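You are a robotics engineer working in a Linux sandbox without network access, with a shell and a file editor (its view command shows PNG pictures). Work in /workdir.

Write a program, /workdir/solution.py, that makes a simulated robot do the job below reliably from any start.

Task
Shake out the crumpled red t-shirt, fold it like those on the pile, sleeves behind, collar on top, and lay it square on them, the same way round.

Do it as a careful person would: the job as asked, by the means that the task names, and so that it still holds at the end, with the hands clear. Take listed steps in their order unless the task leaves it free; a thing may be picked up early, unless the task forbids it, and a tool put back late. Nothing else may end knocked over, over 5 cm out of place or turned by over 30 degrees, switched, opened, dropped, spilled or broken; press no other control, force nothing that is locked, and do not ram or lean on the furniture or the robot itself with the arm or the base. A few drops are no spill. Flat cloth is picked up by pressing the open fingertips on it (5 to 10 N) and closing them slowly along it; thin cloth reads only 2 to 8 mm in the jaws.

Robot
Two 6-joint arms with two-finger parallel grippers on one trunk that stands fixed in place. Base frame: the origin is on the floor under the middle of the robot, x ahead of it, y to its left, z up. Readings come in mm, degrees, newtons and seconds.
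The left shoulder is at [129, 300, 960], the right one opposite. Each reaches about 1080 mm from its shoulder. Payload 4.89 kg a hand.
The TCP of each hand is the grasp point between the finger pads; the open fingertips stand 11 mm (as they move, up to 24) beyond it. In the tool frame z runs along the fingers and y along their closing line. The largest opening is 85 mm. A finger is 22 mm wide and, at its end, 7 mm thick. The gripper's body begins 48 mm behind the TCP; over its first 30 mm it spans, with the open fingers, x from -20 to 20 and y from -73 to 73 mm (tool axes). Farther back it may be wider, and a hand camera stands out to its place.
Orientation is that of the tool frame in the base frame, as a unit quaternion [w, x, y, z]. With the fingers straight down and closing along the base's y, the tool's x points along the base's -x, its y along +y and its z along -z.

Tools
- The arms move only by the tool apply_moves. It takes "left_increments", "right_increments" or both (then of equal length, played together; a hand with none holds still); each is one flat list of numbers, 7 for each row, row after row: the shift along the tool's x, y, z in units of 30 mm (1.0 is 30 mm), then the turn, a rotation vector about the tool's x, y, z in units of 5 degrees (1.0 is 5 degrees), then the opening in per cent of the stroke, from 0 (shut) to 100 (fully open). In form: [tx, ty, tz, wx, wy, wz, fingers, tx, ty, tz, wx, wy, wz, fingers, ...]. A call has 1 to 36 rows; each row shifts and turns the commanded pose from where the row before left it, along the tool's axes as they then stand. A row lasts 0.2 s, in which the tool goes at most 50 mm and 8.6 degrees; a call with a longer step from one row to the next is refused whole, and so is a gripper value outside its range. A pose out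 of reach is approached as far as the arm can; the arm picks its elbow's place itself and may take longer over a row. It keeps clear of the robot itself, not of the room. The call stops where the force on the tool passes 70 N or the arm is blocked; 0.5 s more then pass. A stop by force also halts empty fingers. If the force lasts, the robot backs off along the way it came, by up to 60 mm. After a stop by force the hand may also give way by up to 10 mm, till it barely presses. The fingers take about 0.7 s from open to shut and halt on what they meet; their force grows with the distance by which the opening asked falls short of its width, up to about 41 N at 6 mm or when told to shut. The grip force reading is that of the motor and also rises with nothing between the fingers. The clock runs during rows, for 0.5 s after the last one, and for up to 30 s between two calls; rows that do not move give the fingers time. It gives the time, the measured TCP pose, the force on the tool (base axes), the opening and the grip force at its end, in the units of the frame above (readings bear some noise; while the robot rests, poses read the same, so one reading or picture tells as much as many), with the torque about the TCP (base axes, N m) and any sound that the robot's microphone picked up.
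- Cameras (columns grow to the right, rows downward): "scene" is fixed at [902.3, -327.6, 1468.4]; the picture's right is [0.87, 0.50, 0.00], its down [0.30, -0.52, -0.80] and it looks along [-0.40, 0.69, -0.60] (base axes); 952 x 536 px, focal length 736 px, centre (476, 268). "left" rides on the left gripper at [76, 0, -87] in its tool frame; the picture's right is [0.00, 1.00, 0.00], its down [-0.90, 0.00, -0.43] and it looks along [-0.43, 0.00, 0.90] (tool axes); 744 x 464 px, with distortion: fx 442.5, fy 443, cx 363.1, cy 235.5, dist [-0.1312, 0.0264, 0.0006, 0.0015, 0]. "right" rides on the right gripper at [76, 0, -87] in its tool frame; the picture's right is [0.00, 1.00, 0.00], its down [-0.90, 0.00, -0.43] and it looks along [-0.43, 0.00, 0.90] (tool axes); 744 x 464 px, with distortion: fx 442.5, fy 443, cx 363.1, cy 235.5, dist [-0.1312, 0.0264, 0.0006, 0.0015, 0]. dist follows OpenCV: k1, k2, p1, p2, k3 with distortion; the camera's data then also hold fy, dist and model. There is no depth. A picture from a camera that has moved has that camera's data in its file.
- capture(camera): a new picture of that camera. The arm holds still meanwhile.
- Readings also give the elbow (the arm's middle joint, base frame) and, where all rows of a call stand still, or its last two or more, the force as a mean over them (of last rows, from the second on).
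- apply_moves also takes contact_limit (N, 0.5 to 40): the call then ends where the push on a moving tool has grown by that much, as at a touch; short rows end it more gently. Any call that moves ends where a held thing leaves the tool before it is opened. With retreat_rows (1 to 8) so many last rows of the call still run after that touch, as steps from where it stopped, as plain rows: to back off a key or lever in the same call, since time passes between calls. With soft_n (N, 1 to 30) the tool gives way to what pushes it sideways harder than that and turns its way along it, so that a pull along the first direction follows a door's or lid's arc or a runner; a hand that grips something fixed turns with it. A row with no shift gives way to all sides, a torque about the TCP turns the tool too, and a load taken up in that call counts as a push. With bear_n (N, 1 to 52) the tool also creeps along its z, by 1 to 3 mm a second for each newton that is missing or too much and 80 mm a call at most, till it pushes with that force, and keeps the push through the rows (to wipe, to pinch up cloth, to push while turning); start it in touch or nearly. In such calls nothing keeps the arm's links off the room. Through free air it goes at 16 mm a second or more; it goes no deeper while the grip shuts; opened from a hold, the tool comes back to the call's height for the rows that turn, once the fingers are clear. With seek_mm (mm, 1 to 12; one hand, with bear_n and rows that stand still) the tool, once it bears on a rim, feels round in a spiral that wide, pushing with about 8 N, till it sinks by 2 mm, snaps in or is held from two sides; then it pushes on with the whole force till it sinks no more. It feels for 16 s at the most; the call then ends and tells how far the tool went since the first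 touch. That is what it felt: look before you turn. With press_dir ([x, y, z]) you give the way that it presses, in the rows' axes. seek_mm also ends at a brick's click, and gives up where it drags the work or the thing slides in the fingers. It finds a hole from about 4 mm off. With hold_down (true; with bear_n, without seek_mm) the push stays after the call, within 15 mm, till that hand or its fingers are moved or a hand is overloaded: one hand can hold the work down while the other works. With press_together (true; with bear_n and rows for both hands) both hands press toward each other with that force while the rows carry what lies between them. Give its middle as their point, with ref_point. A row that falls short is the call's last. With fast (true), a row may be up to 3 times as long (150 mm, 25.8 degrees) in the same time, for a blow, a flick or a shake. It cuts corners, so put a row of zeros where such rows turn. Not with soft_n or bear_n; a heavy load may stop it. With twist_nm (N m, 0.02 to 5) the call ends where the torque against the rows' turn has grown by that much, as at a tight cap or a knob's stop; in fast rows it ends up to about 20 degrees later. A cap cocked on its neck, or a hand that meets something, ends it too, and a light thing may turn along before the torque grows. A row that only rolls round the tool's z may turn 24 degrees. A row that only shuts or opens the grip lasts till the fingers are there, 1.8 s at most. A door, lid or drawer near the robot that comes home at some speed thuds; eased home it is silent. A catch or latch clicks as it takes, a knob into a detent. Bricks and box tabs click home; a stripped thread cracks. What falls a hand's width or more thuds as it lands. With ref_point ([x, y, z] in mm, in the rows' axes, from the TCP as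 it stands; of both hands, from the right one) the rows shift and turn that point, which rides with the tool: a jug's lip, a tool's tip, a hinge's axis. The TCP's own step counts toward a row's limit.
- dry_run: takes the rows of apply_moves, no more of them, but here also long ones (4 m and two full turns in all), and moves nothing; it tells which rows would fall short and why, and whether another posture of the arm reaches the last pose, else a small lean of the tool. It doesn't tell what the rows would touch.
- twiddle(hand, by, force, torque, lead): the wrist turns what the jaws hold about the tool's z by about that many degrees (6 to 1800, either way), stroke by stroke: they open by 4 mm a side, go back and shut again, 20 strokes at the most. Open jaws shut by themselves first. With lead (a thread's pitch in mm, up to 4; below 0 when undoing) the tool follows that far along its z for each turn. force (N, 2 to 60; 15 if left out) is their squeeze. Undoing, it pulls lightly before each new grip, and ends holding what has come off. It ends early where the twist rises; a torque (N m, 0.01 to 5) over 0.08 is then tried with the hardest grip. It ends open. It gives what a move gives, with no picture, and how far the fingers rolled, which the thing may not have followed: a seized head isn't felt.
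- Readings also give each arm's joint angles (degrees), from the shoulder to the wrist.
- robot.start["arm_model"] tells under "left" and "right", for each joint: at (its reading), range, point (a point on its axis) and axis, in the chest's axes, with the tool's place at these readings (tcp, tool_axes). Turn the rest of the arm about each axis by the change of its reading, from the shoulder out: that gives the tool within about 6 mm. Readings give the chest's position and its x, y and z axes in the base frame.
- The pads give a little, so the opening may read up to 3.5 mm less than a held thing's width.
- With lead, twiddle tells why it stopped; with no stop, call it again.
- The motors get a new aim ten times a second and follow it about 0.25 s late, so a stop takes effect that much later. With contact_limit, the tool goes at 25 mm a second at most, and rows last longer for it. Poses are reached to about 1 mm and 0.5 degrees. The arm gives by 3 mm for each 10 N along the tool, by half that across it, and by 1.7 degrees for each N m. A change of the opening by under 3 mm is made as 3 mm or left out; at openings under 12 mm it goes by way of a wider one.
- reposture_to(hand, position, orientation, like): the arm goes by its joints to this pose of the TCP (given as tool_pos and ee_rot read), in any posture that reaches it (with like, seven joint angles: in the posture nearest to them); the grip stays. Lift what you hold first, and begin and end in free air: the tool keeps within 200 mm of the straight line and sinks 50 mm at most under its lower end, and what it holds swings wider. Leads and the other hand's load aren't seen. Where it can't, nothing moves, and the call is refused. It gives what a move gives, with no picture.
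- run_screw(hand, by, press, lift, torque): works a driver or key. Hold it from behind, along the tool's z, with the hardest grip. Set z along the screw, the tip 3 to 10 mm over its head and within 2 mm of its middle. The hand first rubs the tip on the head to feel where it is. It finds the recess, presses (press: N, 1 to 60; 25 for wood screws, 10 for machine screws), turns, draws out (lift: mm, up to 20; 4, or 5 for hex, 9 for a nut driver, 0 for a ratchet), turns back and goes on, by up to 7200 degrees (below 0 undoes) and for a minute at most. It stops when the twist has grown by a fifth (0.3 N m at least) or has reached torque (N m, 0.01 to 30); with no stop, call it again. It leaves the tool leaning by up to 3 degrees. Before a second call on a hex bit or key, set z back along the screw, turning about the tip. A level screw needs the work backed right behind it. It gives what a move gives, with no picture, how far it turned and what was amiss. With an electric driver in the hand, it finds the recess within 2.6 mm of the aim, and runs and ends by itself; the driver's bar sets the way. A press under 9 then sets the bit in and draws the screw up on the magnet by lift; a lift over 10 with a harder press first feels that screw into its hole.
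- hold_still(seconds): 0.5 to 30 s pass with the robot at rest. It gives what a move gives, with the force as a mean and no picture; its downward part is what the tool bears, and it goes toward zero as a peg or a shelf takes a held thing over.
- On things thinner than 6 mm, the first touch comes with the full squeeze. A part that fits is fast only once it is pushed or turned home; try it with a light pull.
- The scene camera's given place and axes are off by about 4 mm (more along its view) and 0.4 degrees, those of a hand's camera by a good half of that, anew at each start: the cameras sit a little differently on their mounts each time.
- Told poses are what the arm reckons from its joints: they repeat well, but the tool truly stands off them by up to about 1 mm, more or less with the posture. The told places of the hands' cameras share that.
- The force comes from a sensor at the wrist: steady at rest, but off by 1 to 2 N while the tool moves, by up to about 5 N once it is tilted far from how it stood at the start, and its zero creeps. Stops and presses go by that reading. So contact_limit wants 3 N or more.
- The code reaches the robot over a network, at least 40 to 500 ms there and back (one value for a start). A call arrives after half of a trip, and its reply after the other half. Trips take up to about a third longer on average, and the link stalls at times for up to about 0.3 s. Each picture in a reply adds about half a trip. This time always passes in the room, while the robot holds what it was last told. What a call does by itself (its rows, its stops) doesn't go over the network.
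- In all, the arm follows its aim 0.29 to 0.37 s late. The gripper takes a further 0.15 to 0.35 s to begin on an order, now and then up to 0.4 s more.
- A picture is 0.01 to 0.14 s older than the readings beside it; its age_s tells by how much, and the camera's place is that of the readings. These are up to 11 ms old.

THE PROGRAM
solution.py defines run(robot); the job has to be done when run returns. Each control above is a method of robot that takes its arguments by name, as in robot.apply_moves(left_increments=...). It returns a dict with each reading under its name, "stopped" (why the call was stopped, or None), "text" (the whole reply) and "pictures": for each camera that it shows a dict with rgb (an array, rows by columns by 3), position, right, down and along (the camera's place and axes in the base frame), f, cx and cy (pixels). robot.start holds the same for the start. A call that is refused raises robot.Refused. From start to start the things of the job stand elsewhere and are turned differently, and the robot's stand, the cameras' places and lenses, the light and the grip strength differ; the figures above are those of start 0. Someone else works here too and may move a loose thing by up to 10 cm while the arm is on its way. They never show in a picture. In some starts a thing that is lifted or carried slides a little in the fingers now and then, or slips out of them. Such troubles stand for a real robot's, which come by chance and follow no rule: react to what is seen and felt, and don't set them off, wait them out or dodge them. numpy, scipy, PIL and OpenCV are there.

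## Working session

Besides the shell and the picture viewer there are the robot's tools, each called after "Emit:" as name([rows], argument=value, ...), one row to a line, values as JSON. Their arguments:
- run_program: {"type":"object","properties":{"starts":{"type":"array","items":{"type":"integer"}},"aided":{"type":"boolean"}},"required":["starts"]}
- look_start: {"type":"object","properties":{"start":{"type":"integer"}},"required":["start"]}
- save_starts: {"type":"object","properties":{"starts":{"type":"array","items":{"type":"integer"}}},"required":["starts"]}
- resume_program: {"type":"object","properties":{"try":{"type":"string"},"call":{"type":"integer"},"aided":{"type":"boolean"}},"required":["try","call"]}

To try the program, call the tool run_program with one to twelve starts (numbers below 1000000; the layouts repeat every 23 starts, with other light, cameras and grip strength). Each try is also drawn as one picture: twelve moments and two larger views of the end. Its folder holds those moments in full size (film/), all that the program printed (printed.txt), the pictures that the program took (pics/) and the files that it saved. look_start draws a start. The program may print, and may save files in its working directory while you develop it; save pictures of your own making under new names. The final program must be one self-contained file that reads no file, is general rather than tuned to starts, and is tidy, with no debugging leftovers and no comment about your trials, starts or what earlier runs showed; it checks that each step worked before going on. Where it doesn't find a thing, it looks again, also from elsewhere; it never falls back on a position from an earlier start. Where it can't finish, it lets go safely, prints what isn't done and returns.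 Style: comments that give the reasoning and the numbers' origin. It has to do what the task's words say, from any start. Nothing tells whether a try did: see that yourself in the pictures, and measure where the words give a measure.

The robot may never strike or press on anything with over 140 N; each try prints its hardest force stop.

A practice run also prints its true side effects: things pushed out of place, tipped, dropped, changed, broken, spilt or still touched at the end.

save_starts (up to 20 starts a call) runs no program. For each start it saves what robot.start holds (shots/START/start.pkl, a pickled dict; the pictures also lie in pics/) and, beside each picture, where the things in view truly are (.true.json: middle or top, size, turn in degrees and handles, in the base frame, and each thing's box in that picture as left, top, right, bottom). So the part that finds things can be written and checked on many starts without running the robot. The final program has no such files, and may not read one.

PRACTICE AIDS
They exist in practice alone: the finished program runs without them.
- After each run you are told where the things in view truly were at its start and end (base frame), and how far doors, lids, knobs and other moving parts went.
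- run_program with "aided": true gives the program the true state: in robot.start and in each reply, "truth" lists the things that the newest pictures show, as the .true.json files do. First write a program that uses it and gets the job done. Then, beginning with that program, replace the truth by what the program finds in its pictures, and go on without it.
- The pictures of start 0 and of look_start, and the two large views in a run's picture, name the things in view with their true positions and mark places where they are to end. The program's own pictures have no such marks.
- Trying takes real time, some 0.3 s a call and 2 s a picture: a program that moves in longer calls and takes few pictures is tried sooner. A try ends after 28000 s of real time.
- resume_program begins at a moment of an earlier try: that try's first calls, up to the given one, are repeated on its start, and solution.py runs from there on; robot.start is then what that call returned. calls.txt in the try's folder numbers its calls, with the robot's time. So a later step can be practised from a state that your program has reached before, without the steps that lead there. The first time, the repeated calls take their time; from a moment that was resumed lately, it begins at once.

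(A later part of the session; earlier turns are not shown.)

View /workdir/out/a.png

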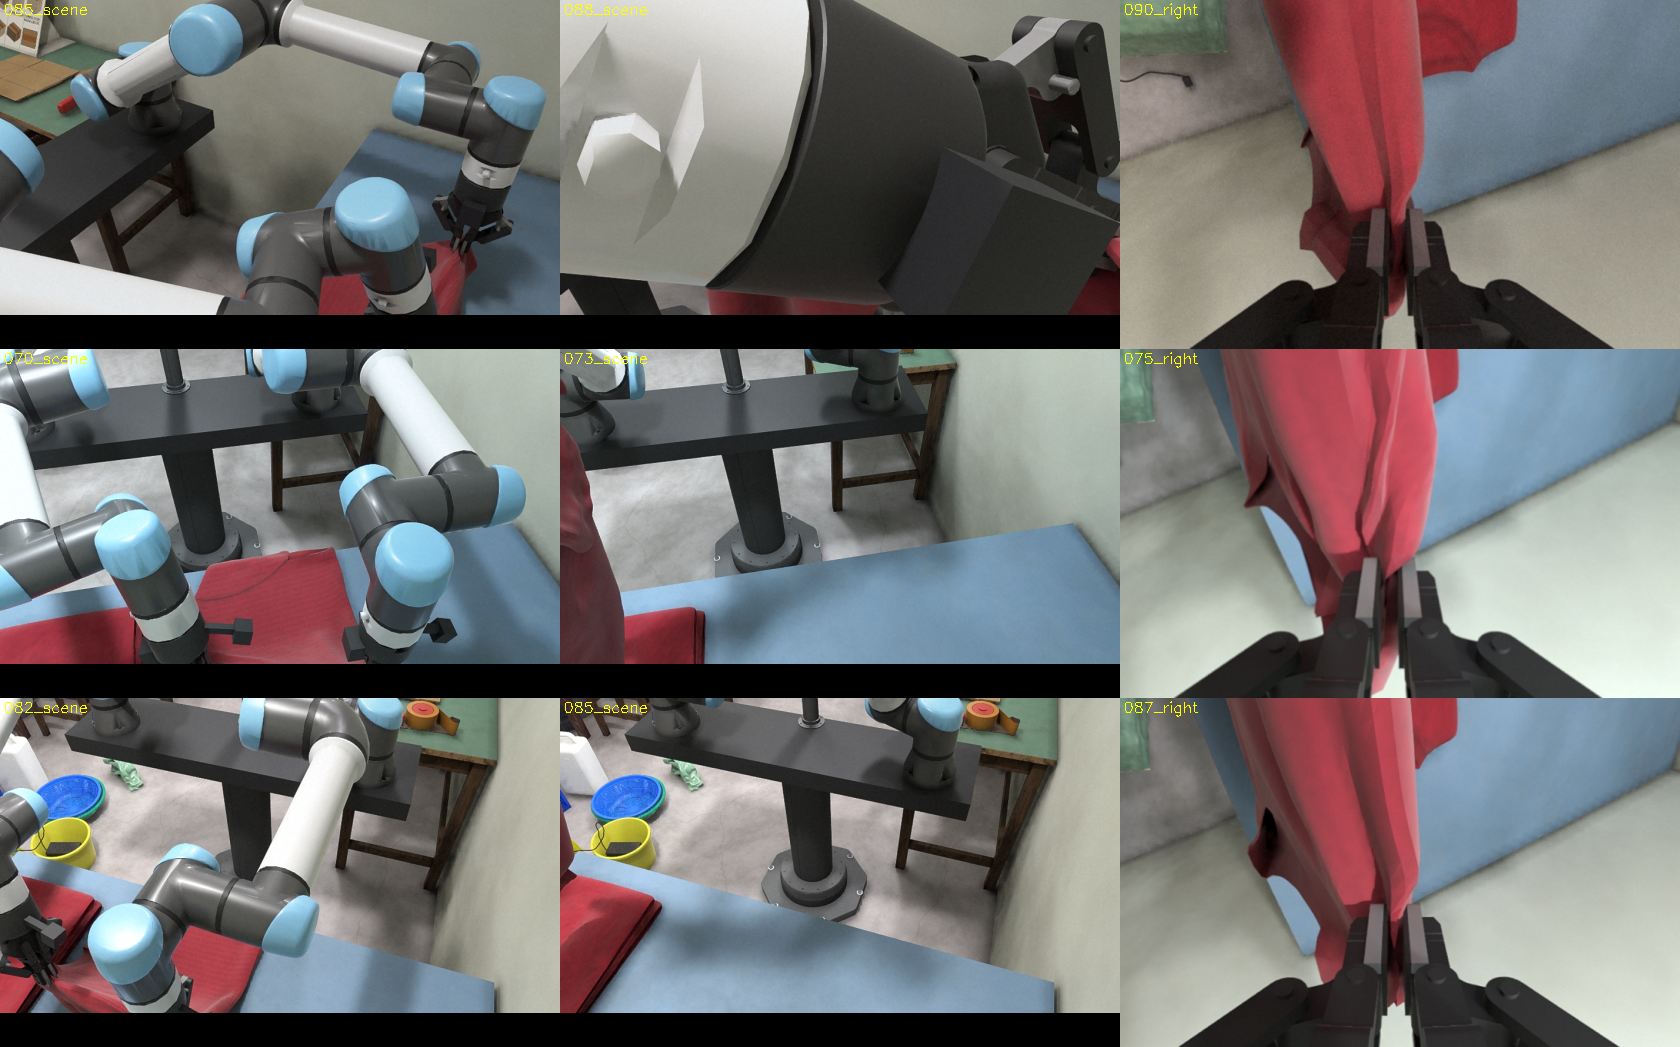

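```bash
cd /workdir; R=runs/015_start; python3 dev/o.py out/b.png 1.3 3 ${R}0/pics/050_left.png:570:1100:-160:520 ${R}1/pics/042_left.png:570:1100:-160:520 ${R}3/pics/048_left.png:570:1100:-160:520  ${R}0/pics/076_left.png:560:1150:-100:380:748 ${R}1/pics/061_left.png:560:1150:-100:380:748 ${R}3/pics/068_left.png:560:1150:-100:380:748; for s in 30 37 25 33 43; do grep "fold_in_half/carry\|fold_in_half/let_go" runs/016_start$s/log.txt | tail -3 | cut -c1-140; done
```

```text
[44 t=119.0 r=3972 n=11] fold_in_half/carry L [966,43,1204] 3.6 [-3,-1,-0] R [551,26,1216] 4.1 [70,-10,-40] 
[45 t=124.0 r=4297 n=20] fold_in_half/carry L [974,411,772] 3.2 [-3,-2,1] R [556,385,781] 4.1 [-20,0,-50] 
[46 t=126.1 r=4395 n=5] fold_in_half/let_go L [963,456,842] 30.4 [-3,-1,1] R [566,368,861] 29.9 [-50,60,-60] 
[42 t=104.6 r=3785 n=11] fold_in_half/carry L [962,-70,1200] 3.1 [-2,0,-2] R [552,-85,1215] 3.8 [1,-0,-1] 
[43 t=110.5 r=4093 n=20] fold_in_half/carry L [977,297,777] 3.1 [-0,-2,-0] R [555,279,781] 3.8 [-20,10,0] 
[44 t=113.0 r=4241 n=5] fold_in_half/let_go L [973,335,852] 30.1 [-10,-90,-30] R [562,271,862] 30.1 [-70,50,0] 
[42 t=120.2 r=3878 n=11] fold_in_half/carry L [961,-68,1199] 3.1 [-2,2,-0] R [552,-82,1216] 3.1 [60,-20,-50] 
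[43 t=126.4 r=4257 n=20] fold_in_half/carry L [976,302,773] 3.1 [-80,20,-30] R [555,282,782] 3.1 [-30,-70,60] 
[44 t=128.3 r=4381 n=5] fold_in_half/let_go L [971,348,842] 30.5 [-80,-30,-70] R [562,274,863] 30.5 [-10,30,0] 
[42 t=114.4 r=3944 n=11] fold_in_half/carry L [961,-61,1204] 3.6 [2,0,-0] R [551,-74,1216] 3.3 [30,-50,30] 
[43 t=119.3 r=4286 n=20] fold_in_half/carry L [975,311,774] 3.6 [70,-60,80] R [554,290,782] 3.3 [-40,-70,20] 
[44 t=121.8 r=4409 n=5] fold_in_half/let_go L [969,357,844] 30.4 [2,-1,0] R [562,282,863] 30.4 [0,-40,-50] 
[42 t=101.2 r=3753 n=11] fold_in_half/carry L [961,-69,1200] 3.2 [-2,3,-3] R [552,-84,1216] 3.7 [-50,-40,-90] 
[43 t=106.2 r=3969 n=20] fold_in_half/carry L [976,298,776] 3.2 [-1,1,-1] R [555,279,781] 3.7 [-40,-90,-10] 
[44 t=107.9 r=4078 n=5] fold_in_half/let_go L [971,336,851] 30.4 [-2,1,-1] R [562,271,862] 29.7 [-80,20,0] 
```

View /workdir/out/b.png

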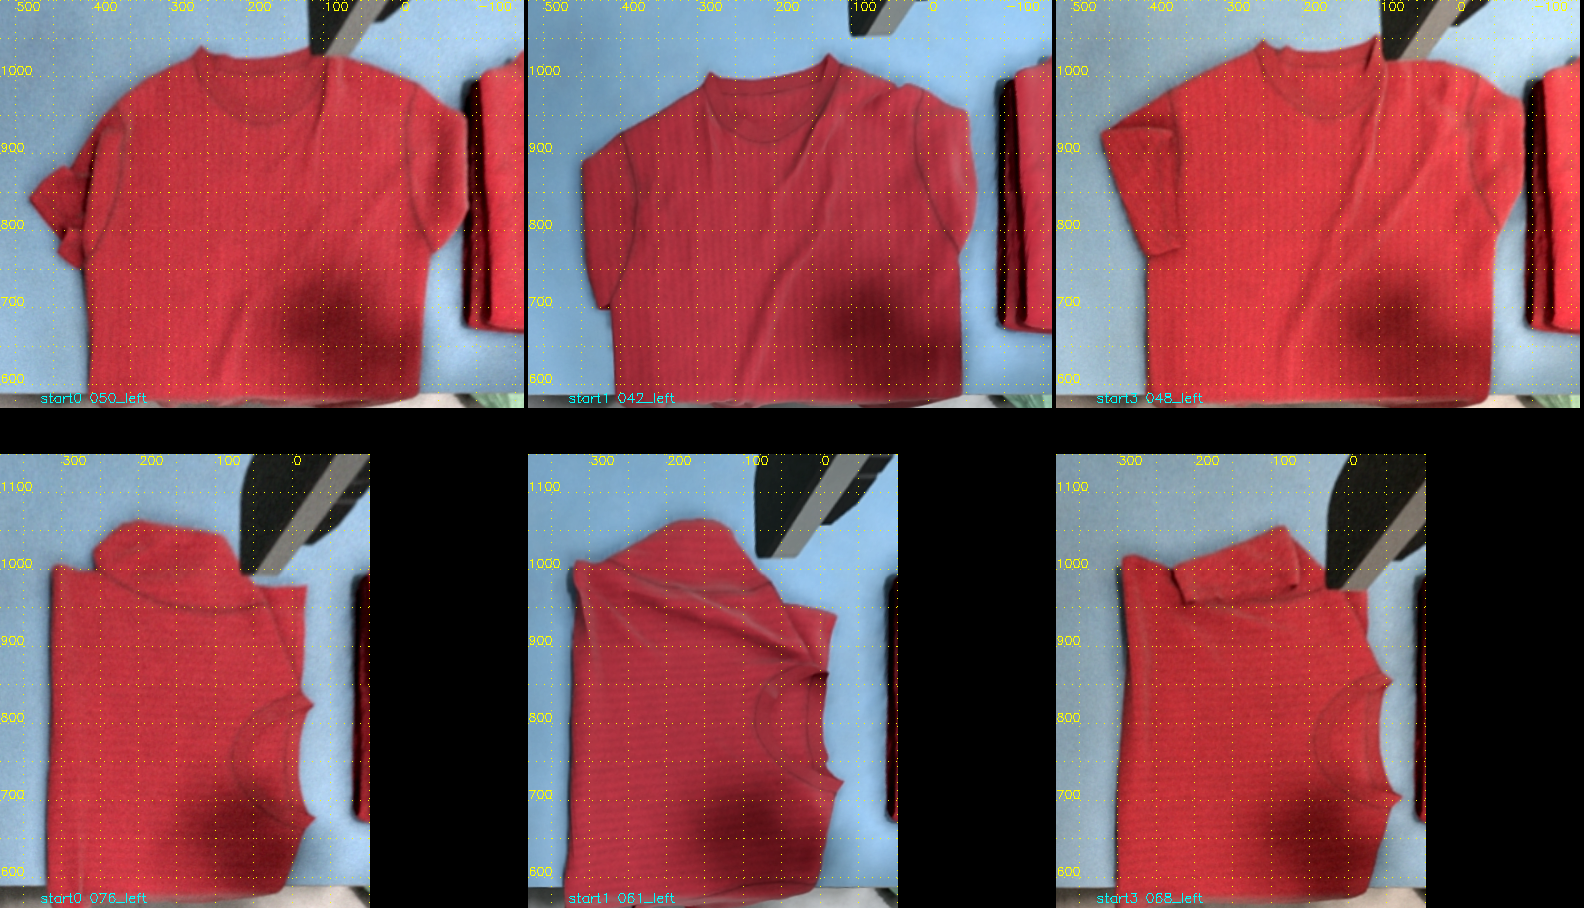

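```bash
cd /workdir && wc -l sol/*.py && cat sol/a_motion.py
```

```text
  287 sol/a_motion.py
  231 sol/b_vision.py
  441 sol/c_job.py
  959 total
"""Shakes out a crumpled t-shirt, folds it like those on the pile and lays it on them.

1. The left hand pinches the hem corner that sticks out of the heap and lifts the shirt by it.
2. Stretched between both hands and laid down again, the shirt shows its other hem corner.
3. Held by both corners it is shaken out and spread on the table, front up, collar away.
4. Lifted by the middles of its side seams it hangs in half, and is laid down with the collar on top.
5. Lifted along one side line, that side and its sleeve drop behind. It is lowered on to the pile
   other sleeve first, and the middle panel is laid over both sides.

All lengths are in mm and all places in the base frame.
"""
import numpy as np
import cv2
from scipy import ndimage, optimize, spatial
from scipy.spatial.transform import Rotation

HANDS = ("left", "right")
SIDE = {"left": 1.0, "right": -1.0}
EX, EY, EZ = np.eye(3)

# Heights and sizes in mm, measured in the pictures and by touch.
TABLE, PILE_TOP = 740.0, 779.0
PILE_WIDTH, PILE_LENGTH = 272.0, 344.0  # the length runs from the fold to the collar's tips
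SHIRT_WIDTH, SHIRT_LENGTH = 450.0, 672.0
SLEEVE_REACH = 357.0  # from the shirt's middle to the end of a sleeve
NECKLINE_SCORE = 1.55  # see find_neckline


class Setback(Exception):
    """A step did not work, and the shirt has to be taken up anew."""


class Missed(Setback):
    """A step did not get hold of the shirt and has left it lying, so it can be tried again."""


def unit(v):
    return np.asarray(v, float) / max(np.linalg.norm(v), 1e-9)


def heading(degrees):
    return np.array([np.cos(np.radians(degrees)), np.sin(np.radians(degrees)), 0.0])


def at(xy, z):
    return np.array([xy[0], xy[1], z], float)


# ---------------------------------------------------------------------------------------------
# The arms. Their sizes are those of robot.start["arm_model"].
# ---------------------------------------------------------------------------------------------

BASE = {hand: np.array([60.0, 420.0 * SIDE[hand], 960.0]) for hand in HANDS}
UPPER_ARM, FOREARM, WRIST_OFFSET, WRIST_LINK, WRIST_TO_TCP = 425.0, 392.0, 134.0, 100.0, 242.0
TIP = 24.0  # the shut fingertips stand this far beyond the TCP; all paths are theirs
STROKE = 85.0


def frame(azimuth, tilt, roll):
    """Tool axes with the fingers leaning by tilt from straight down towards azimuth."""
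    angles = np.stack(np.broadcast_arrays(azimuth, 180.0 - np.asarray(tilt), roll), -1)
    return Rotation.from_euler("ZYZ", angles, degrees=True).as_matrix()


def tip_reach(opening):
    """How far the fingertips stand beyond the TCP: they swing back as the jaws open."""
    return 24.4 - 13.4 * (abs(opening - 12.0) / 73.0) ** 2.2


def _choices():
    grid = np.meshgrid(np.arange(-75, 76, 15), np.arange(10, 101, 10), np.arange(-180, 180, 15))
    upright = frame(0.0, 0.0, np.arange(-180, 180, 7.5))
    return np.concatenate([upright, frame(*(g.ravel() for g in grid))])


# Orientations to choose from, with azimuths counted from the way the arm points.
CHOICES = _choices()
# Radii of the balls that arm_state() strings along an arm, from the shoulder to the fingers.
BALL_RADII = np.array([65.0] * 2 + [55.0] * 5 + [50.0] * 3 + [48.0] * 3 + [24.0] * 4 + [15.0] * 2)


def arm_state(hand, tip, axes):
    """Joint angles (rad), reach to spare and covering balls for each of the tool frames axes."""
    side, base = SIDE[hand], BASE[hand]
    x, y, z = axes[:, :, 0], axes[:, :, 1], axes[:, :, 2]
    tcp = tip - TIP * z
    wrist = tcp - WRIST_TO_TCP * z
    out = wrist - base
    radius = np.hypot(out[:, 0], out[:, 1])
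    pan = np.arctan2(out[:, 1], out[:, 0]) + side * np.arcsin(WRIST_OFFSET / np.maximum(radius, WRIST_OFFSET))
    ahead = np.stack([np.cos(pan), np.sin(pan), 0 * pan], -1)
    inward = -side * np.cross(EZ, ahead)
    pitch = np.arctan2((z * ahead).sum(-1), -z[:, 2])
    link = ahead * np.cos(pitch)[:, None] + EZ * np.sin(pitch)[:, None]
    root = wrist - WRIST_LINK * link
    far, high = ((root - base) * ahead).sum(-1), root[:, 2] - base[2]
    span = np.hypot(far, high)
    bend = np.arccos(np.clip((span ** 2 - UPPER_ARM ** 2 - FOREARM ** 2) / (2 * UPPER_ARM * FOREARM), -1, 1))
    lift = np.arctan2(far, high) - np.arctan2(FOREARM * np.sin(bend), UPPER_ARM + FOREARM * np.cos(bend))
    yaw = np.arcsin(np.clip((z * inward).sum(-1), -1, 1))
    roll = np.arctan2((y * link).sum(-1), -(x * link).sum(-1))
    elbow = base + UPPER_ARM * (ahead * np.sin(lift)[:, None] + EZ * np.cos(lift)[:, None])
    forearm_end = root - 127 * inward
    balls = [(base + elbow) / 2 + 138 * inward, elbow + 138 * inward]
    balls += [elbow + share * (forearm_end - elbow) for share in (0, 0.25, 0.5, 0.75, 1)]
    balls += [root - 165 * inward, root - 60 * inward, root, wrist, tcp - 175 * z, tcp - 115 * z]
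    balls += [tcp - 87 * z + 76 * x, tcp - 100 * z - 50 * x, tcp - 60 * z + 40 * y, tcp - 60 * z - 40 * y]
    balls += [tcp - 25 * z, tcp + 5 * z]
    joints = np.stack([pan, lift, bend, pitch, yaw, roll], -1)
    return joints, UPPER_ARM + FOREARM - span, np.stack(balls, 1)


def wish(x=(0, 0, 0), y=(0, 0, 0), z=(0, 0, 0)):
    """Where the tool's axes should point; a vector's length says how much that matters."""
    return np.array([x, y, z], float).T


class Way:
    """A waypoint of the fingertips, reached at step mm a row (0.2 s).

    With level, both fingertips have to stand equally high there, as for a pinch."""

    def __init__(self, point, wishes=wish(z=-0.3 * EZ), step=140.0, level=False):
        self.point, self.wishes, self.step, self.level = np.array(point, float), wishes, step, level


class Arms:
    """Moves the fingertips along given lines and picks tool orientations that make this possible.

    The shirt is as large as the space that both arms share, so most poses are reached only with
    the tool leaning the right way, and the forearms pass close to the wall and to each other."""

    def __init__(self, robot):
        self.robot = robot
        self.reading = robot.start
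        self.aim = {hand: self.measured(hand) for hand in HANDS}
        self.opening = {hand: STROKE if self.width(hand) > 20 else 0.0 for hand in HANDS}
        self.holding = set()
        self.clearance = lambda balls: np.full(len(balls), np.inf)

    def measured(self, hand):
        w, x, y, z = self.reading[hand + "_ee_rot"]
        axes = Rotation.from_quat([x, y, z, w]).as_matrix()
        return np.array(self.reading[hand + "_tool_pos"]) + TIP * axes[:, 2], axes

    def width(self, hand):
        return self.reading[hand + "_width"]

    def tip(self, hand):
        return self.aim[hand][0].copy()

    def axes(self, hand):
        return self.aim[hand][1]

    def balls(self, hand):
        return arm_state(hand, self.tip(hand), self.axes(hand)[None])[2][0]

    def rate(self, hand, way, other_balls):
        """The orientations worth trying at a waypoint, with their joints, balls and costs."""
        out = way.point - BASE[hand]
        axes = Rotation.from_euler("z", np.arctan2(out[1], out[0])).as_matrix() @ CHOICES
        if way.level:
            axes = axes[(abs(axes[:, 2, 1]) < 0.01) & (axes[:, 2, 2] < -0.6)]
        joints, spare, balls = arm_state(hand, way.point, axes)
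        # Faults in mm or degrees: out of reach, wrist near its singularity (90) or roll limit (175),
        # elbow folded up, wrist over the arm's own base, too near the room.
        degrees = np.degrees(joints)
        fault = np.max([1 - spare, abs(degrees[:, 4]) - 62, abs(degrees[:, 5]) - 168, degrees[:, 2] - 145,
                        230 - np.hypot(*(balls[:, 10] - BASE[hand])[:, :2].T), -self.clearance(balls)], 0)
        keep = np.flatnonzero(fault <= max(0.0, np.sort(fault)[min(40, len(fault) - 1)]))
        axes, joints, spare, balls, fault = axes[keep], joints[keep], spare[keep], balls[keep], fault[keep]
        gaps = spatial.distance.cdist(balls.reshape(-1, 3), other_balls) - BALL_RADII
        gap = (gaps.min(1).reshape(len(balls), -1) - BALL_RADII).min(1)
        fault = np.maximum(np.maximum(fault, 25 - gap), 0)
        cost = (np.linalg.norm(way.wishes, axis=0).sum() - (axes * way.wishes).sum((1, 2))
                + 0.5 * np.clip(1 - spare / 25, 0, 1) ** 2 + 0.5 * np.clip(1 - gap / 70, 0, 1) ** 2
                + 2 * (fault > 0) + 0.5 * fault)
        return axes, joints, balls, cost, fault

    def plan(self, hand, ways, other_balls):
        """The cheapest run of orientations along the waypoints, by dynamic programming."""
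        weights = np.array([0.3, 0.3, 0.3, 1.0, 1.0, 0.8])
        before = arm_state(hand, self.tip(hand), self.axes(hand)[None])[0] * weights
        total, stages = np.zeros(1), []
        for way, obstacle in zip(ways, other_balls):
            axes, joints, balls, cost, fault = self.rate(hand, way, obstacle)
            alive = np.argsort(total)[:400]
            paths = spatial.distance.cdist(joints * weights, before[alive], "sqeuclidean") + total[alive]
            stages.append((axes, balls, fault, alive[paths.argmin(1)]))
            total, before = paths.min(1) + cost, joints * weights
        index, run = total.argmin(), []
        for axes, balls, fault, parent in reversed(stages):
            run.append((axes[index], balls[index], fault[index]))
            index = parent[index]
        return run[::-1]

    def reaches(self, hand, way):
        return self.rate(hand, way, np.full((len(BALL_RADII), 3), 1e4))[4].min() == 0

    def move(self, left=(), right=(), **options):
        """Both hands pass their n-th waypoints together; a hand with fewer stays at its last."""
        given = {hand: list(ways) for hand, ways in zip(HANDS, (left, right)) if len(ways)}
        count = max(len(ways) for ways in given.values())
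        fine = {hand: [] for hand in given}
        last = {hand: Way(self.tip(hand), ways[0].wishes) for hand, ways in given.items()}
        for n in range(count):
            goal = {hand: ways[min(n, len(ways) - 1)] for hand, ways in given.items()}
            # Pieces of 120 mm are short enough for what holds at their ends to hold between them.
            pieces = 1 + int(max(np.linalg.norm(goal[h].point - last[h].point) for h in given) // 120)
            for hand in given:
                a, b = last[hand], goal[hand]
                fine[hand] += [Way(a.point + s * (b.point - a.point), a.wishes + s * (b.wishes - a.wishes),
                                   b.step, b.level and s == 1) for s in np.arange(1, pieces + 1) / pieces]
            last = goal
        length = len(next(iter(fine.values())))
        # An arm that is yet to be planned counts only with its fingertips.
        balls = {hand: [np.tile(way.point, (len(BALL_RADII), 1)) + 1e4 * (BALL_RADII > 20)[:, None]
                        for way in fine[hand]] if hand in given else [self.balls(hand)] * length
                 for hand in HANDS}
        runs = {}
        for hand in list(given) * len(given):
            if hand not in runs or max(fault for run in runs.values() for _, _, fault in run) > 0:
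                other = HANDS[hand == "left"]
                runs[hand] = self.plan(hand, fine[hand], balls[other])
                balls[hand] = [placed for _, placed, _ in runs[hand]]
        rows = {hand: [] for hand in given}
        here = {hand: self.aim[hand] for hand in given}
        for n in range(length):
            there = {hand: (fine[hand][n].point, runs[hand][n][0]) for hand in given}
            turn = {hand: Rotation.from_matrix(here[hand][1].T @ there[hand][1]).as_rotvec() for hand in given}
            # A fast row may turn by 25.8 degrees; 20 leaves the wrist time to follow.
            steps = max(max(np.linalg.norm(there[h][0] - here[h][0]) / fine[h][n].step,
                            np.degrees(np.linalg.norm(turn[h])) / 20) for h in given)
            steps = max(1, int(np.ceil(steps - 1e-6)))
            for hand in given:
                (a, axes), b = here[hand], there[hand][0]
                rows[hand] += [(a + s * (b - a), axes @ Rotation.from_rotvec(s * turn[hand]).as_matrix(),
                                self.opening[hand]) for s in np.arange(1, steps + 1) / steps]
            here = there
        return self.play(rows, **options)

    def shift(self, shifts, openings=None, **options):
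        """One row for each of a hand's shifts from where it stands now, without turning it."""
        rows = {}
        for hand, offsets in shifts.items():
            jaws = np.broadcast_to(self.opening[hand] if openings is None else openings, len(offsets))
            rows[hand] = [(self.tip(hand) + offset, self.axes(hand), jaw) for offset, jaw in zip(offsets, jaws)]
        return self.play(rows, **options)

    def play(self, rows, **options):
        """Runs rows of (fingertip point, tool axes, opening in mm). True if a touch ended them."""
        for first in range(0, len(next(iter(rows.values()))), 36):
            call, fast = {}, False
            for hand, track in rows.items():
                increments = []
                for tip, axes, opening in track[first:first + 36]:
                    old_tip, old_axes = self.aim[hand]
                    step = old_axes.T @ (tip - TIP * axes[:, 2] - old_tip + TIP * old_axes[:, 2])
                    turn = Rotation.from_matrix(old_axes.T @ axes).as_rotvec(degrees=True)
                    fast |= np.linalg.norm(step) > 49.5 or np.linalg.norm(turn) > 8.5
                    increments += [*step / 30, *turn / 5, min(100.0, 100 * opening / STROKE)]
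                    self.aim[hand], self.opening[hand] = (tip, axes), opening
                call[hand + "_increments"] = [round(float(v), 5) for v in increments]
            if fast:
                call["fast"] = True
            self.reading = self.robot.apply_moves(**call, **options)
            stopped = self.reading["stopped"]
            for hand in rows:
                if stopped or np.linalg.norm(self.measured(hand)[0] - self.tip(hand)) > 8:
                    self.aim[hand] = self.measured(hand)
            self.check_hold()
            if stopped and "contact_limit" in options:
                return True
            if stopped:
                raise Setback(f"a move was stopped ({stopped})")
        return False

    def check_hold(self):
        # Empty jaws read 0.0 mm, two layers of this cloth 2.3 mm or more.
        lost = {hand for hand in self.holding if self.width(hand) < 0.6}
        self.holding -= lost
        if lost:
            raise Setback("the cloth slipped out of the " + " and ".join(sorted(lost)) + " hand")

    def picture(self, camera):
        return self.robot.capture(camera=camera)["pictures"][camera]
```

```bash
cd /workdir && cat sol/b_vision.py
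```

```text
# ---------------------------------------------------------------------------------------------
# Seeing. Cloth that lies flat is measured on a map of the table, made from the hands' pictures.
# ---------------------------------------------------------------------------------------------

CELL = 2.0
MAP_X, MAP_Y = np.arange(400.0, 1400.0, CELL), np.arange(-700.0, 1000.0, CELL)
MAP = np.stack(np.meshgrid(MAP_X, MAP_Y, indexing="ij"), -1)


def project(picture, points):
    """Pixel coordinates of points of the base frame; far outside for points not in view."""
    axes = np.array([picture[name] for name in ("right", "down", "along")])
    x, y, depth = np.moveaxis((np.asarray(points) - picture["position"]) @ axes.T, -1, 0)
    x, y = x / np.maximum(depth, 1e-3), y / np.maximum(depth, 1e-3)
    r2 = np.minimum(x * x + y * y, 2.0)
    k1, k2, p1, p2, k3 = picture.get("dist", np.zeros(5))
    radial = 1 + r2 * (k1 + r2 * (k2 + r2 * k3))
    u = picture["cx"] + picture["f"] * (x * radial + 2 * p1 * x * y + p2 * (r2 + 2 * x * x))
    v = picture["cy"] + picture.get("fy", picture["f"]) * (y * radial + p1 * (r2 + 2 * y * y) + 2 * p2 * x * y)
    return np.where((r2 < 2.0)[..., None], np.stack([u, v], -1), -1e4).astype(np.float32)


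def colours(picture, places, height):
    """The picture's colours at a 2-D array of places at this height; black where it shows none."""
    image = cv2.GaussianBlur(np.asarray(picture["rgb"], np.float32), (0, 0), 0.7)
    points = np.dstack([places, np.full(places.shape[:2], height)])
    return cv2.remap(image, project(picture, points), None, cv2.INTER_LINEAR)


def redness(rgb):
    """About 0.5 on the shirts, in light and shade, 0.05 on walls and floor, -0.2 on the table."""
    return (rgb[..., 0] - (rgb[..., 1] + rgb[..., 2]) / 2) / (rgb[..., 0] + 20.0) * 0.85


def is_red(rgb):
    return (redness(rgb) > 0.2) & (rgb[..., 2] > 0.7 * rgb[..., 1])


def is_table(rgb):
    """Blueness is judged against the table's own in this picture: the cameras' casts differ."""
    blueness = (rgb[..., 2] - rgb[..., 0]) / (rgb[..., 2] + rgb[..., 0] + 10.0)
    seen = (rgb.sum(-1) > 0) & ~is_red(rgb)
    own = np.percentile(blueness[seen], 85) if seen.any() else 1.0
    return seen & (blueness > own - 0.085)


def disc(diameter):
    cells = 2 * int(diameter / CELL / 2) + 1
    return cv2.getStructuringElement(cv2.MORPH_ELLIPSE, (cells, cells))


def morph(mask, operation, diameter):
    return cv2.morphologyEx(mask.astype(np.uint8), operation, disc(diameter)).astype(bool)


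def largest(mask):
    labels, count = ndimage.label(mask)
    return labels == 1 + np.bincount(labels.ravel())[1:].argmax() if count else mask


def outline(mask):
    """The border of the mask's largest part in mm, a point every 2 mm, anticlockwise."""
    contour = max(cv2.findContours(mask.astype(np.uint8), cv2.RETR_EXTERNAL, cv2.CHAIN_APPROX_NONE)[0], key=len)
    points = ndimage.gaussian_filter1d(MAP[contour[:, 0, 1], contour[:, 0, 0]], 1.0, axis=0, mode="wrap")
    run = np.r_[0, np.cumsum(np.linalg.norm(np.diff(points, axis=0), axis=1))]
    points = np.stack([np.interp(np.arange(0, run[-1], 2.0), run, column) for column in points.T], -1)
    return points if cv2.contourArea(points.astype(np.float32), True) > 0 else points[::-1]


def lookup(layer, points):
    cells = np.moveaxis((np.asarray(points)[..., :2] - MAP[0, 0]) / CELL, -1, 0)
    return ndimage.map_coordinates(layer, cells, order=0, mode="nearest")


def map_of(pictures, height):
    """Where the plane at this height shows red, and where bare table. The rest is hidden or beyond.

    A heap's sides spread over the table differently in each picture, so a place counts as red
    only if no picture shows the table there."""
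    views = [colours(picture, MAP, height) for picture in pictures]
    bare = np.any([morph(is_table(view), cv2.MORPH_OPEN, 6) for view in views], 0)
    red = np.any([is_red(view) for view in views], 0) & ~bare
    return morph(morph(red, cv2.MORPH_CLOSE, 6), cv2.MORPH_OPEN, 6), bare


def corners_of(border, span=36.0):
    """The outline's convex corners, sharpest first, as (tip, direction into the cloth, angle)."""
    shift = int(span / 2)
    ahead, behind = np.roll(border, -shift, 0) - border, np.roll(border, shift, 0) - border
    first = np.arctan2(ahead[:, 1], ahead[:, 0])
    angle = (np.arctan2(behind[:, 1], behind[:, 0]) - first) % (2 * np.pi)
    peaks = np.flatnonzero((angle == ndimage.minimum_filter1d(angle, shift, mode="wrap")) & (angle < 2.6))
    return [(border[i], heading(np.degrees(first[i] + angle[i] / 2))[:2], np.degrees(angle[i]))
            for i in peaks[np.argsort(angle[peaks])]]


def left_of(direction):
    return np.array([-direction[1], direction[0]])


def azimuth_of(direction):
    return np.degrees(np.arctan2(direction[1], direction[0]))


def local(points, origin, up):
    """Points as (along up, to its left) from origin."""
    return (points - origin) @ np.array([up, left_of(up)]).T


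def grid(origin, up, across, along):
    return origin + across[:, None, None] * left_of(up) + along[None, :, None] * up


def fit_line(points, way):
    """A point of the line, its direction (about as way) and how far the points stray from it."""
    vx, vy, x, y = cv2.fitLine(points.astype(np.float32), cv2.DIST_HUBER, 2.0, 0.01, 0.01).ravel().astype(float)
    direction = np.array([vx, vy]) * np.copysign(1, np.dot([vx, vy], way))
    return np.array([x, y]), direction, np.percentile(abs((points - [x, y]) @ left_of(direction)), 90)


def crossing(mask, origin, direction):
    """Where the line through origin enters and leaves the mask, as two points."""
    run = np.arange(-700.0, 700.0)
    inside = run[largest(lookup(mask, origin + np.outer(run, direction)))]
    return origin + np.outer(inside[[0, -1]] if len(inside) else [0, 0], direction)


def crossings(mask, origin, direction, offsets):
    """The entries and the exits of lines that run so far to the left of that one."""
    return np.stack([crossing(mask, origin + offset * left_of(direction), direction) for offset in offsets], 1)


def fit_corner(picture, tip, inward):
    """Fits a cloth corner of 84 to 100 degrees that lies on the table to the picture near tip.

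    Returns the misfit (the edges' mean distance, about 0.5 mm for a hem corner), the tip and the
    direction into the cloth."""
    steps = np.arange(-66.0, 67.0, 1.5)
    places = grid(tip, inward, steps, steps)
    rgb = colours(picture, places, TABLE + 3)
    seen = rgb.sum(-1) > 0
    if seen[20:-20, 20:-20].mean() < 0.7:
        return np.inf, tip, inward
    places, red, radius = places[seen], is_red(rgb)[seen], 42.0

    def misfit(pose):
        along, across = local(places, pose[:2], heading(pose[2])[:2]).T
        half = np.radians(np.clip(pose[3], 84, 100) / 2)
        wedge = np.clip((along * np.sin(half) - abs(across) * np.cos(half)) / 1.5 + 0.5, 0, 1)
        wrong = abs(wedge - red) @ np.clip(radius - np.hypot(along, across), 0, 1)
        return wrong * 1.5 ** 2 / (2 * radius) + max(0.0, np.linalg.norm(pose[:2] - tip) - 20)

    start = np.r_[tip, azimuth_of(inward), 94]
    fit = optimize.minimize(misfit, start, method="Nelder-Mead",
                            options=dict(initial_simplex=start + 5 * np.eye(5, 4), xatol=0.4, fatol=0.02))
    return fit.fun, fit.x[:2], heading(fit.x[2])[:2]


def roughness(picture, tip, inward):
    """How fast the brightness changes just inside a corner, in thousandths for each mm.

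    A corner that lies flat is evenly lit (about 4); one made by a fold is round and shaded (7 and up)."""
    first, second = (unit(inward + side * 0.9 * left_of(inward)) for side in (1, -1))
    steps = np.arange(5.0, 37.0)
    rgb = colours(picture, tip + steps[:, None, None] * first + steps[None, :, None] * second, TABLE + 3)
    light = ndimage.gaussian_filter(np.log(rgb[..., 0] + 10), 2.5, mode="nearest")
    return 1000 * np.hypot(*np.gradient(light)).mean()


def rate_corner(pictures, border, tip, inward):
    """How unlike a hem corner this corner of the outline looks, with its fitted tip and direction."""
    fits = [(picture, *fit_corner(picture, tip, inward)) for picture in pictures]
    fits = [(4 * misfit + roughness(picture, *pose), *pose) for picture, misfit, *pose in fits if misfit < np.inf]
    if not fits:
        return np.inf, tip, inward
    costs, tips, inwards = (np.array(column) for column in zip(*fits))
    tip, inward = tips.mean(0), unit(inwards.sum(0))
    # Hem and side seam run on straight for longer than the 170 mm of a sleeve's end.
    nearest = spatial.cKDTree(border)
    edges = [[tip + k * heading(azimuth_of(inward) + side * half)[:2] for k in range(20, 300, 10)]
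             for side in (1, -1) for half in (42, 46, 50)]
    straight = (nearest.query(np.array(edges))[0] < 10).mean(1).reshape(2, 3).max(1).mean()
    return costs.mean() - 8 * straight, tip, inward


def find_neckline(picture, height, near, up):
    """Looks for the seam of the front neckband within 90 mm across and 35 mm along of near.

    Returns its score and the middle of the collar's far edge. The score is the mean depth of the
    dark line in units of the picture's grain: over 2 on a front, about 1 on a back or plain cloth."""
    rgb = colours(picture, grid(near, up, np.arange(-190.0, 191.0), np.arange(-150.0, 61.0)), height)
    inside = ndimage.binary_erosion(is_red(ndimage.gaussian_filter(rgb, (2, 2, 0))), iterations=5)
    if inside.sum() < 5000:
        return 0.0, near
    light = np.log(rgb.sum(-1) + 10)
    light -= ndimage.gaussian_filter(light, 6)
    bends = np.array([inside * ndimage.gaussian_filter(light, 1.6, order=o) for o in ((2, 0), (1, 1), (0, 2))])
    bends /= max(1.48 * np.median(abs(bends[2][inside])), 3e-4)
    sweep = np.radians(np.arange(-72, 73, 2.0))
    best = 0.0, near
    for turn in np.arange(-12, 13, 4):
        # Half width and depth of the arc: on the flat shirt, and drawn together by wrinkles.
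        for wide, deep in ((86, 85), (80, 85), (86, 77), (80, 92)):
            arc = local(np.c_[wide * np.sin(sweep), -deep * np.cos(sweep) ** 1.3], 0, heading(turn)[:2])
            scores = 0
            for (u, v), tangent in zip(np.round(arc).astype(int), np.gradient(arc, axis=0)):
                a, b = left_of(unit(tangent))
                depth = np.tensordot([a * a, 2 * a * b, b * b], bends[:, 100 + u:281 + u, 115 + v:186 + v], 1)
                scores = scores + np.clip(depth, -3, 3) / len(arc)
            i, j = np.unravel_index(scores.argmax(), scores.shape)
            if scores[i, j] > best[0]:
                best = scores[i, j], near + (i - 90) * left_of(up) + (j - 35) * up
    return best


def find_pile(picture):
    """The middle of the pile and the way its collars point, or None.

    The pile is the red thing farthest to the right. It is measured from its right and its near
    edge, because the loose shirt may touch it on the left."""
    red = morph(map_of([picture], PILE_TOP)[0] & (MAP[..., 0] > 560), cv2.MORPH_OPEN, 100)
    if not red.any():
        return None
    red &= MAP[..., 1] < MAP[red][:, 1].min() + PILE_WIDTH
    point, up, stray = fit_line(crossings(red, MAP[red].mean(0), EY[:2], range(-100, 101, 10))[0], EX[:2])
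    near, far = np.median(crossings(red, point, up, np.arange(-50, 51, 10) + PILE_WIDTH / 2), 1)
    # The outline takes in the pile's near side (14 mm) and cuts off the collar's tips (12 mm).
    middle = (near + far) / 2 + 13 * up
    fits = stray < 8 and abs(np.linalg.norm(far - near) - PILE_LENGTH) < 30
    return (middle, up) if fits and find_neckline(picture, PILE_TOP, far, up)[0] > NECKLINE_SCORE else None
```

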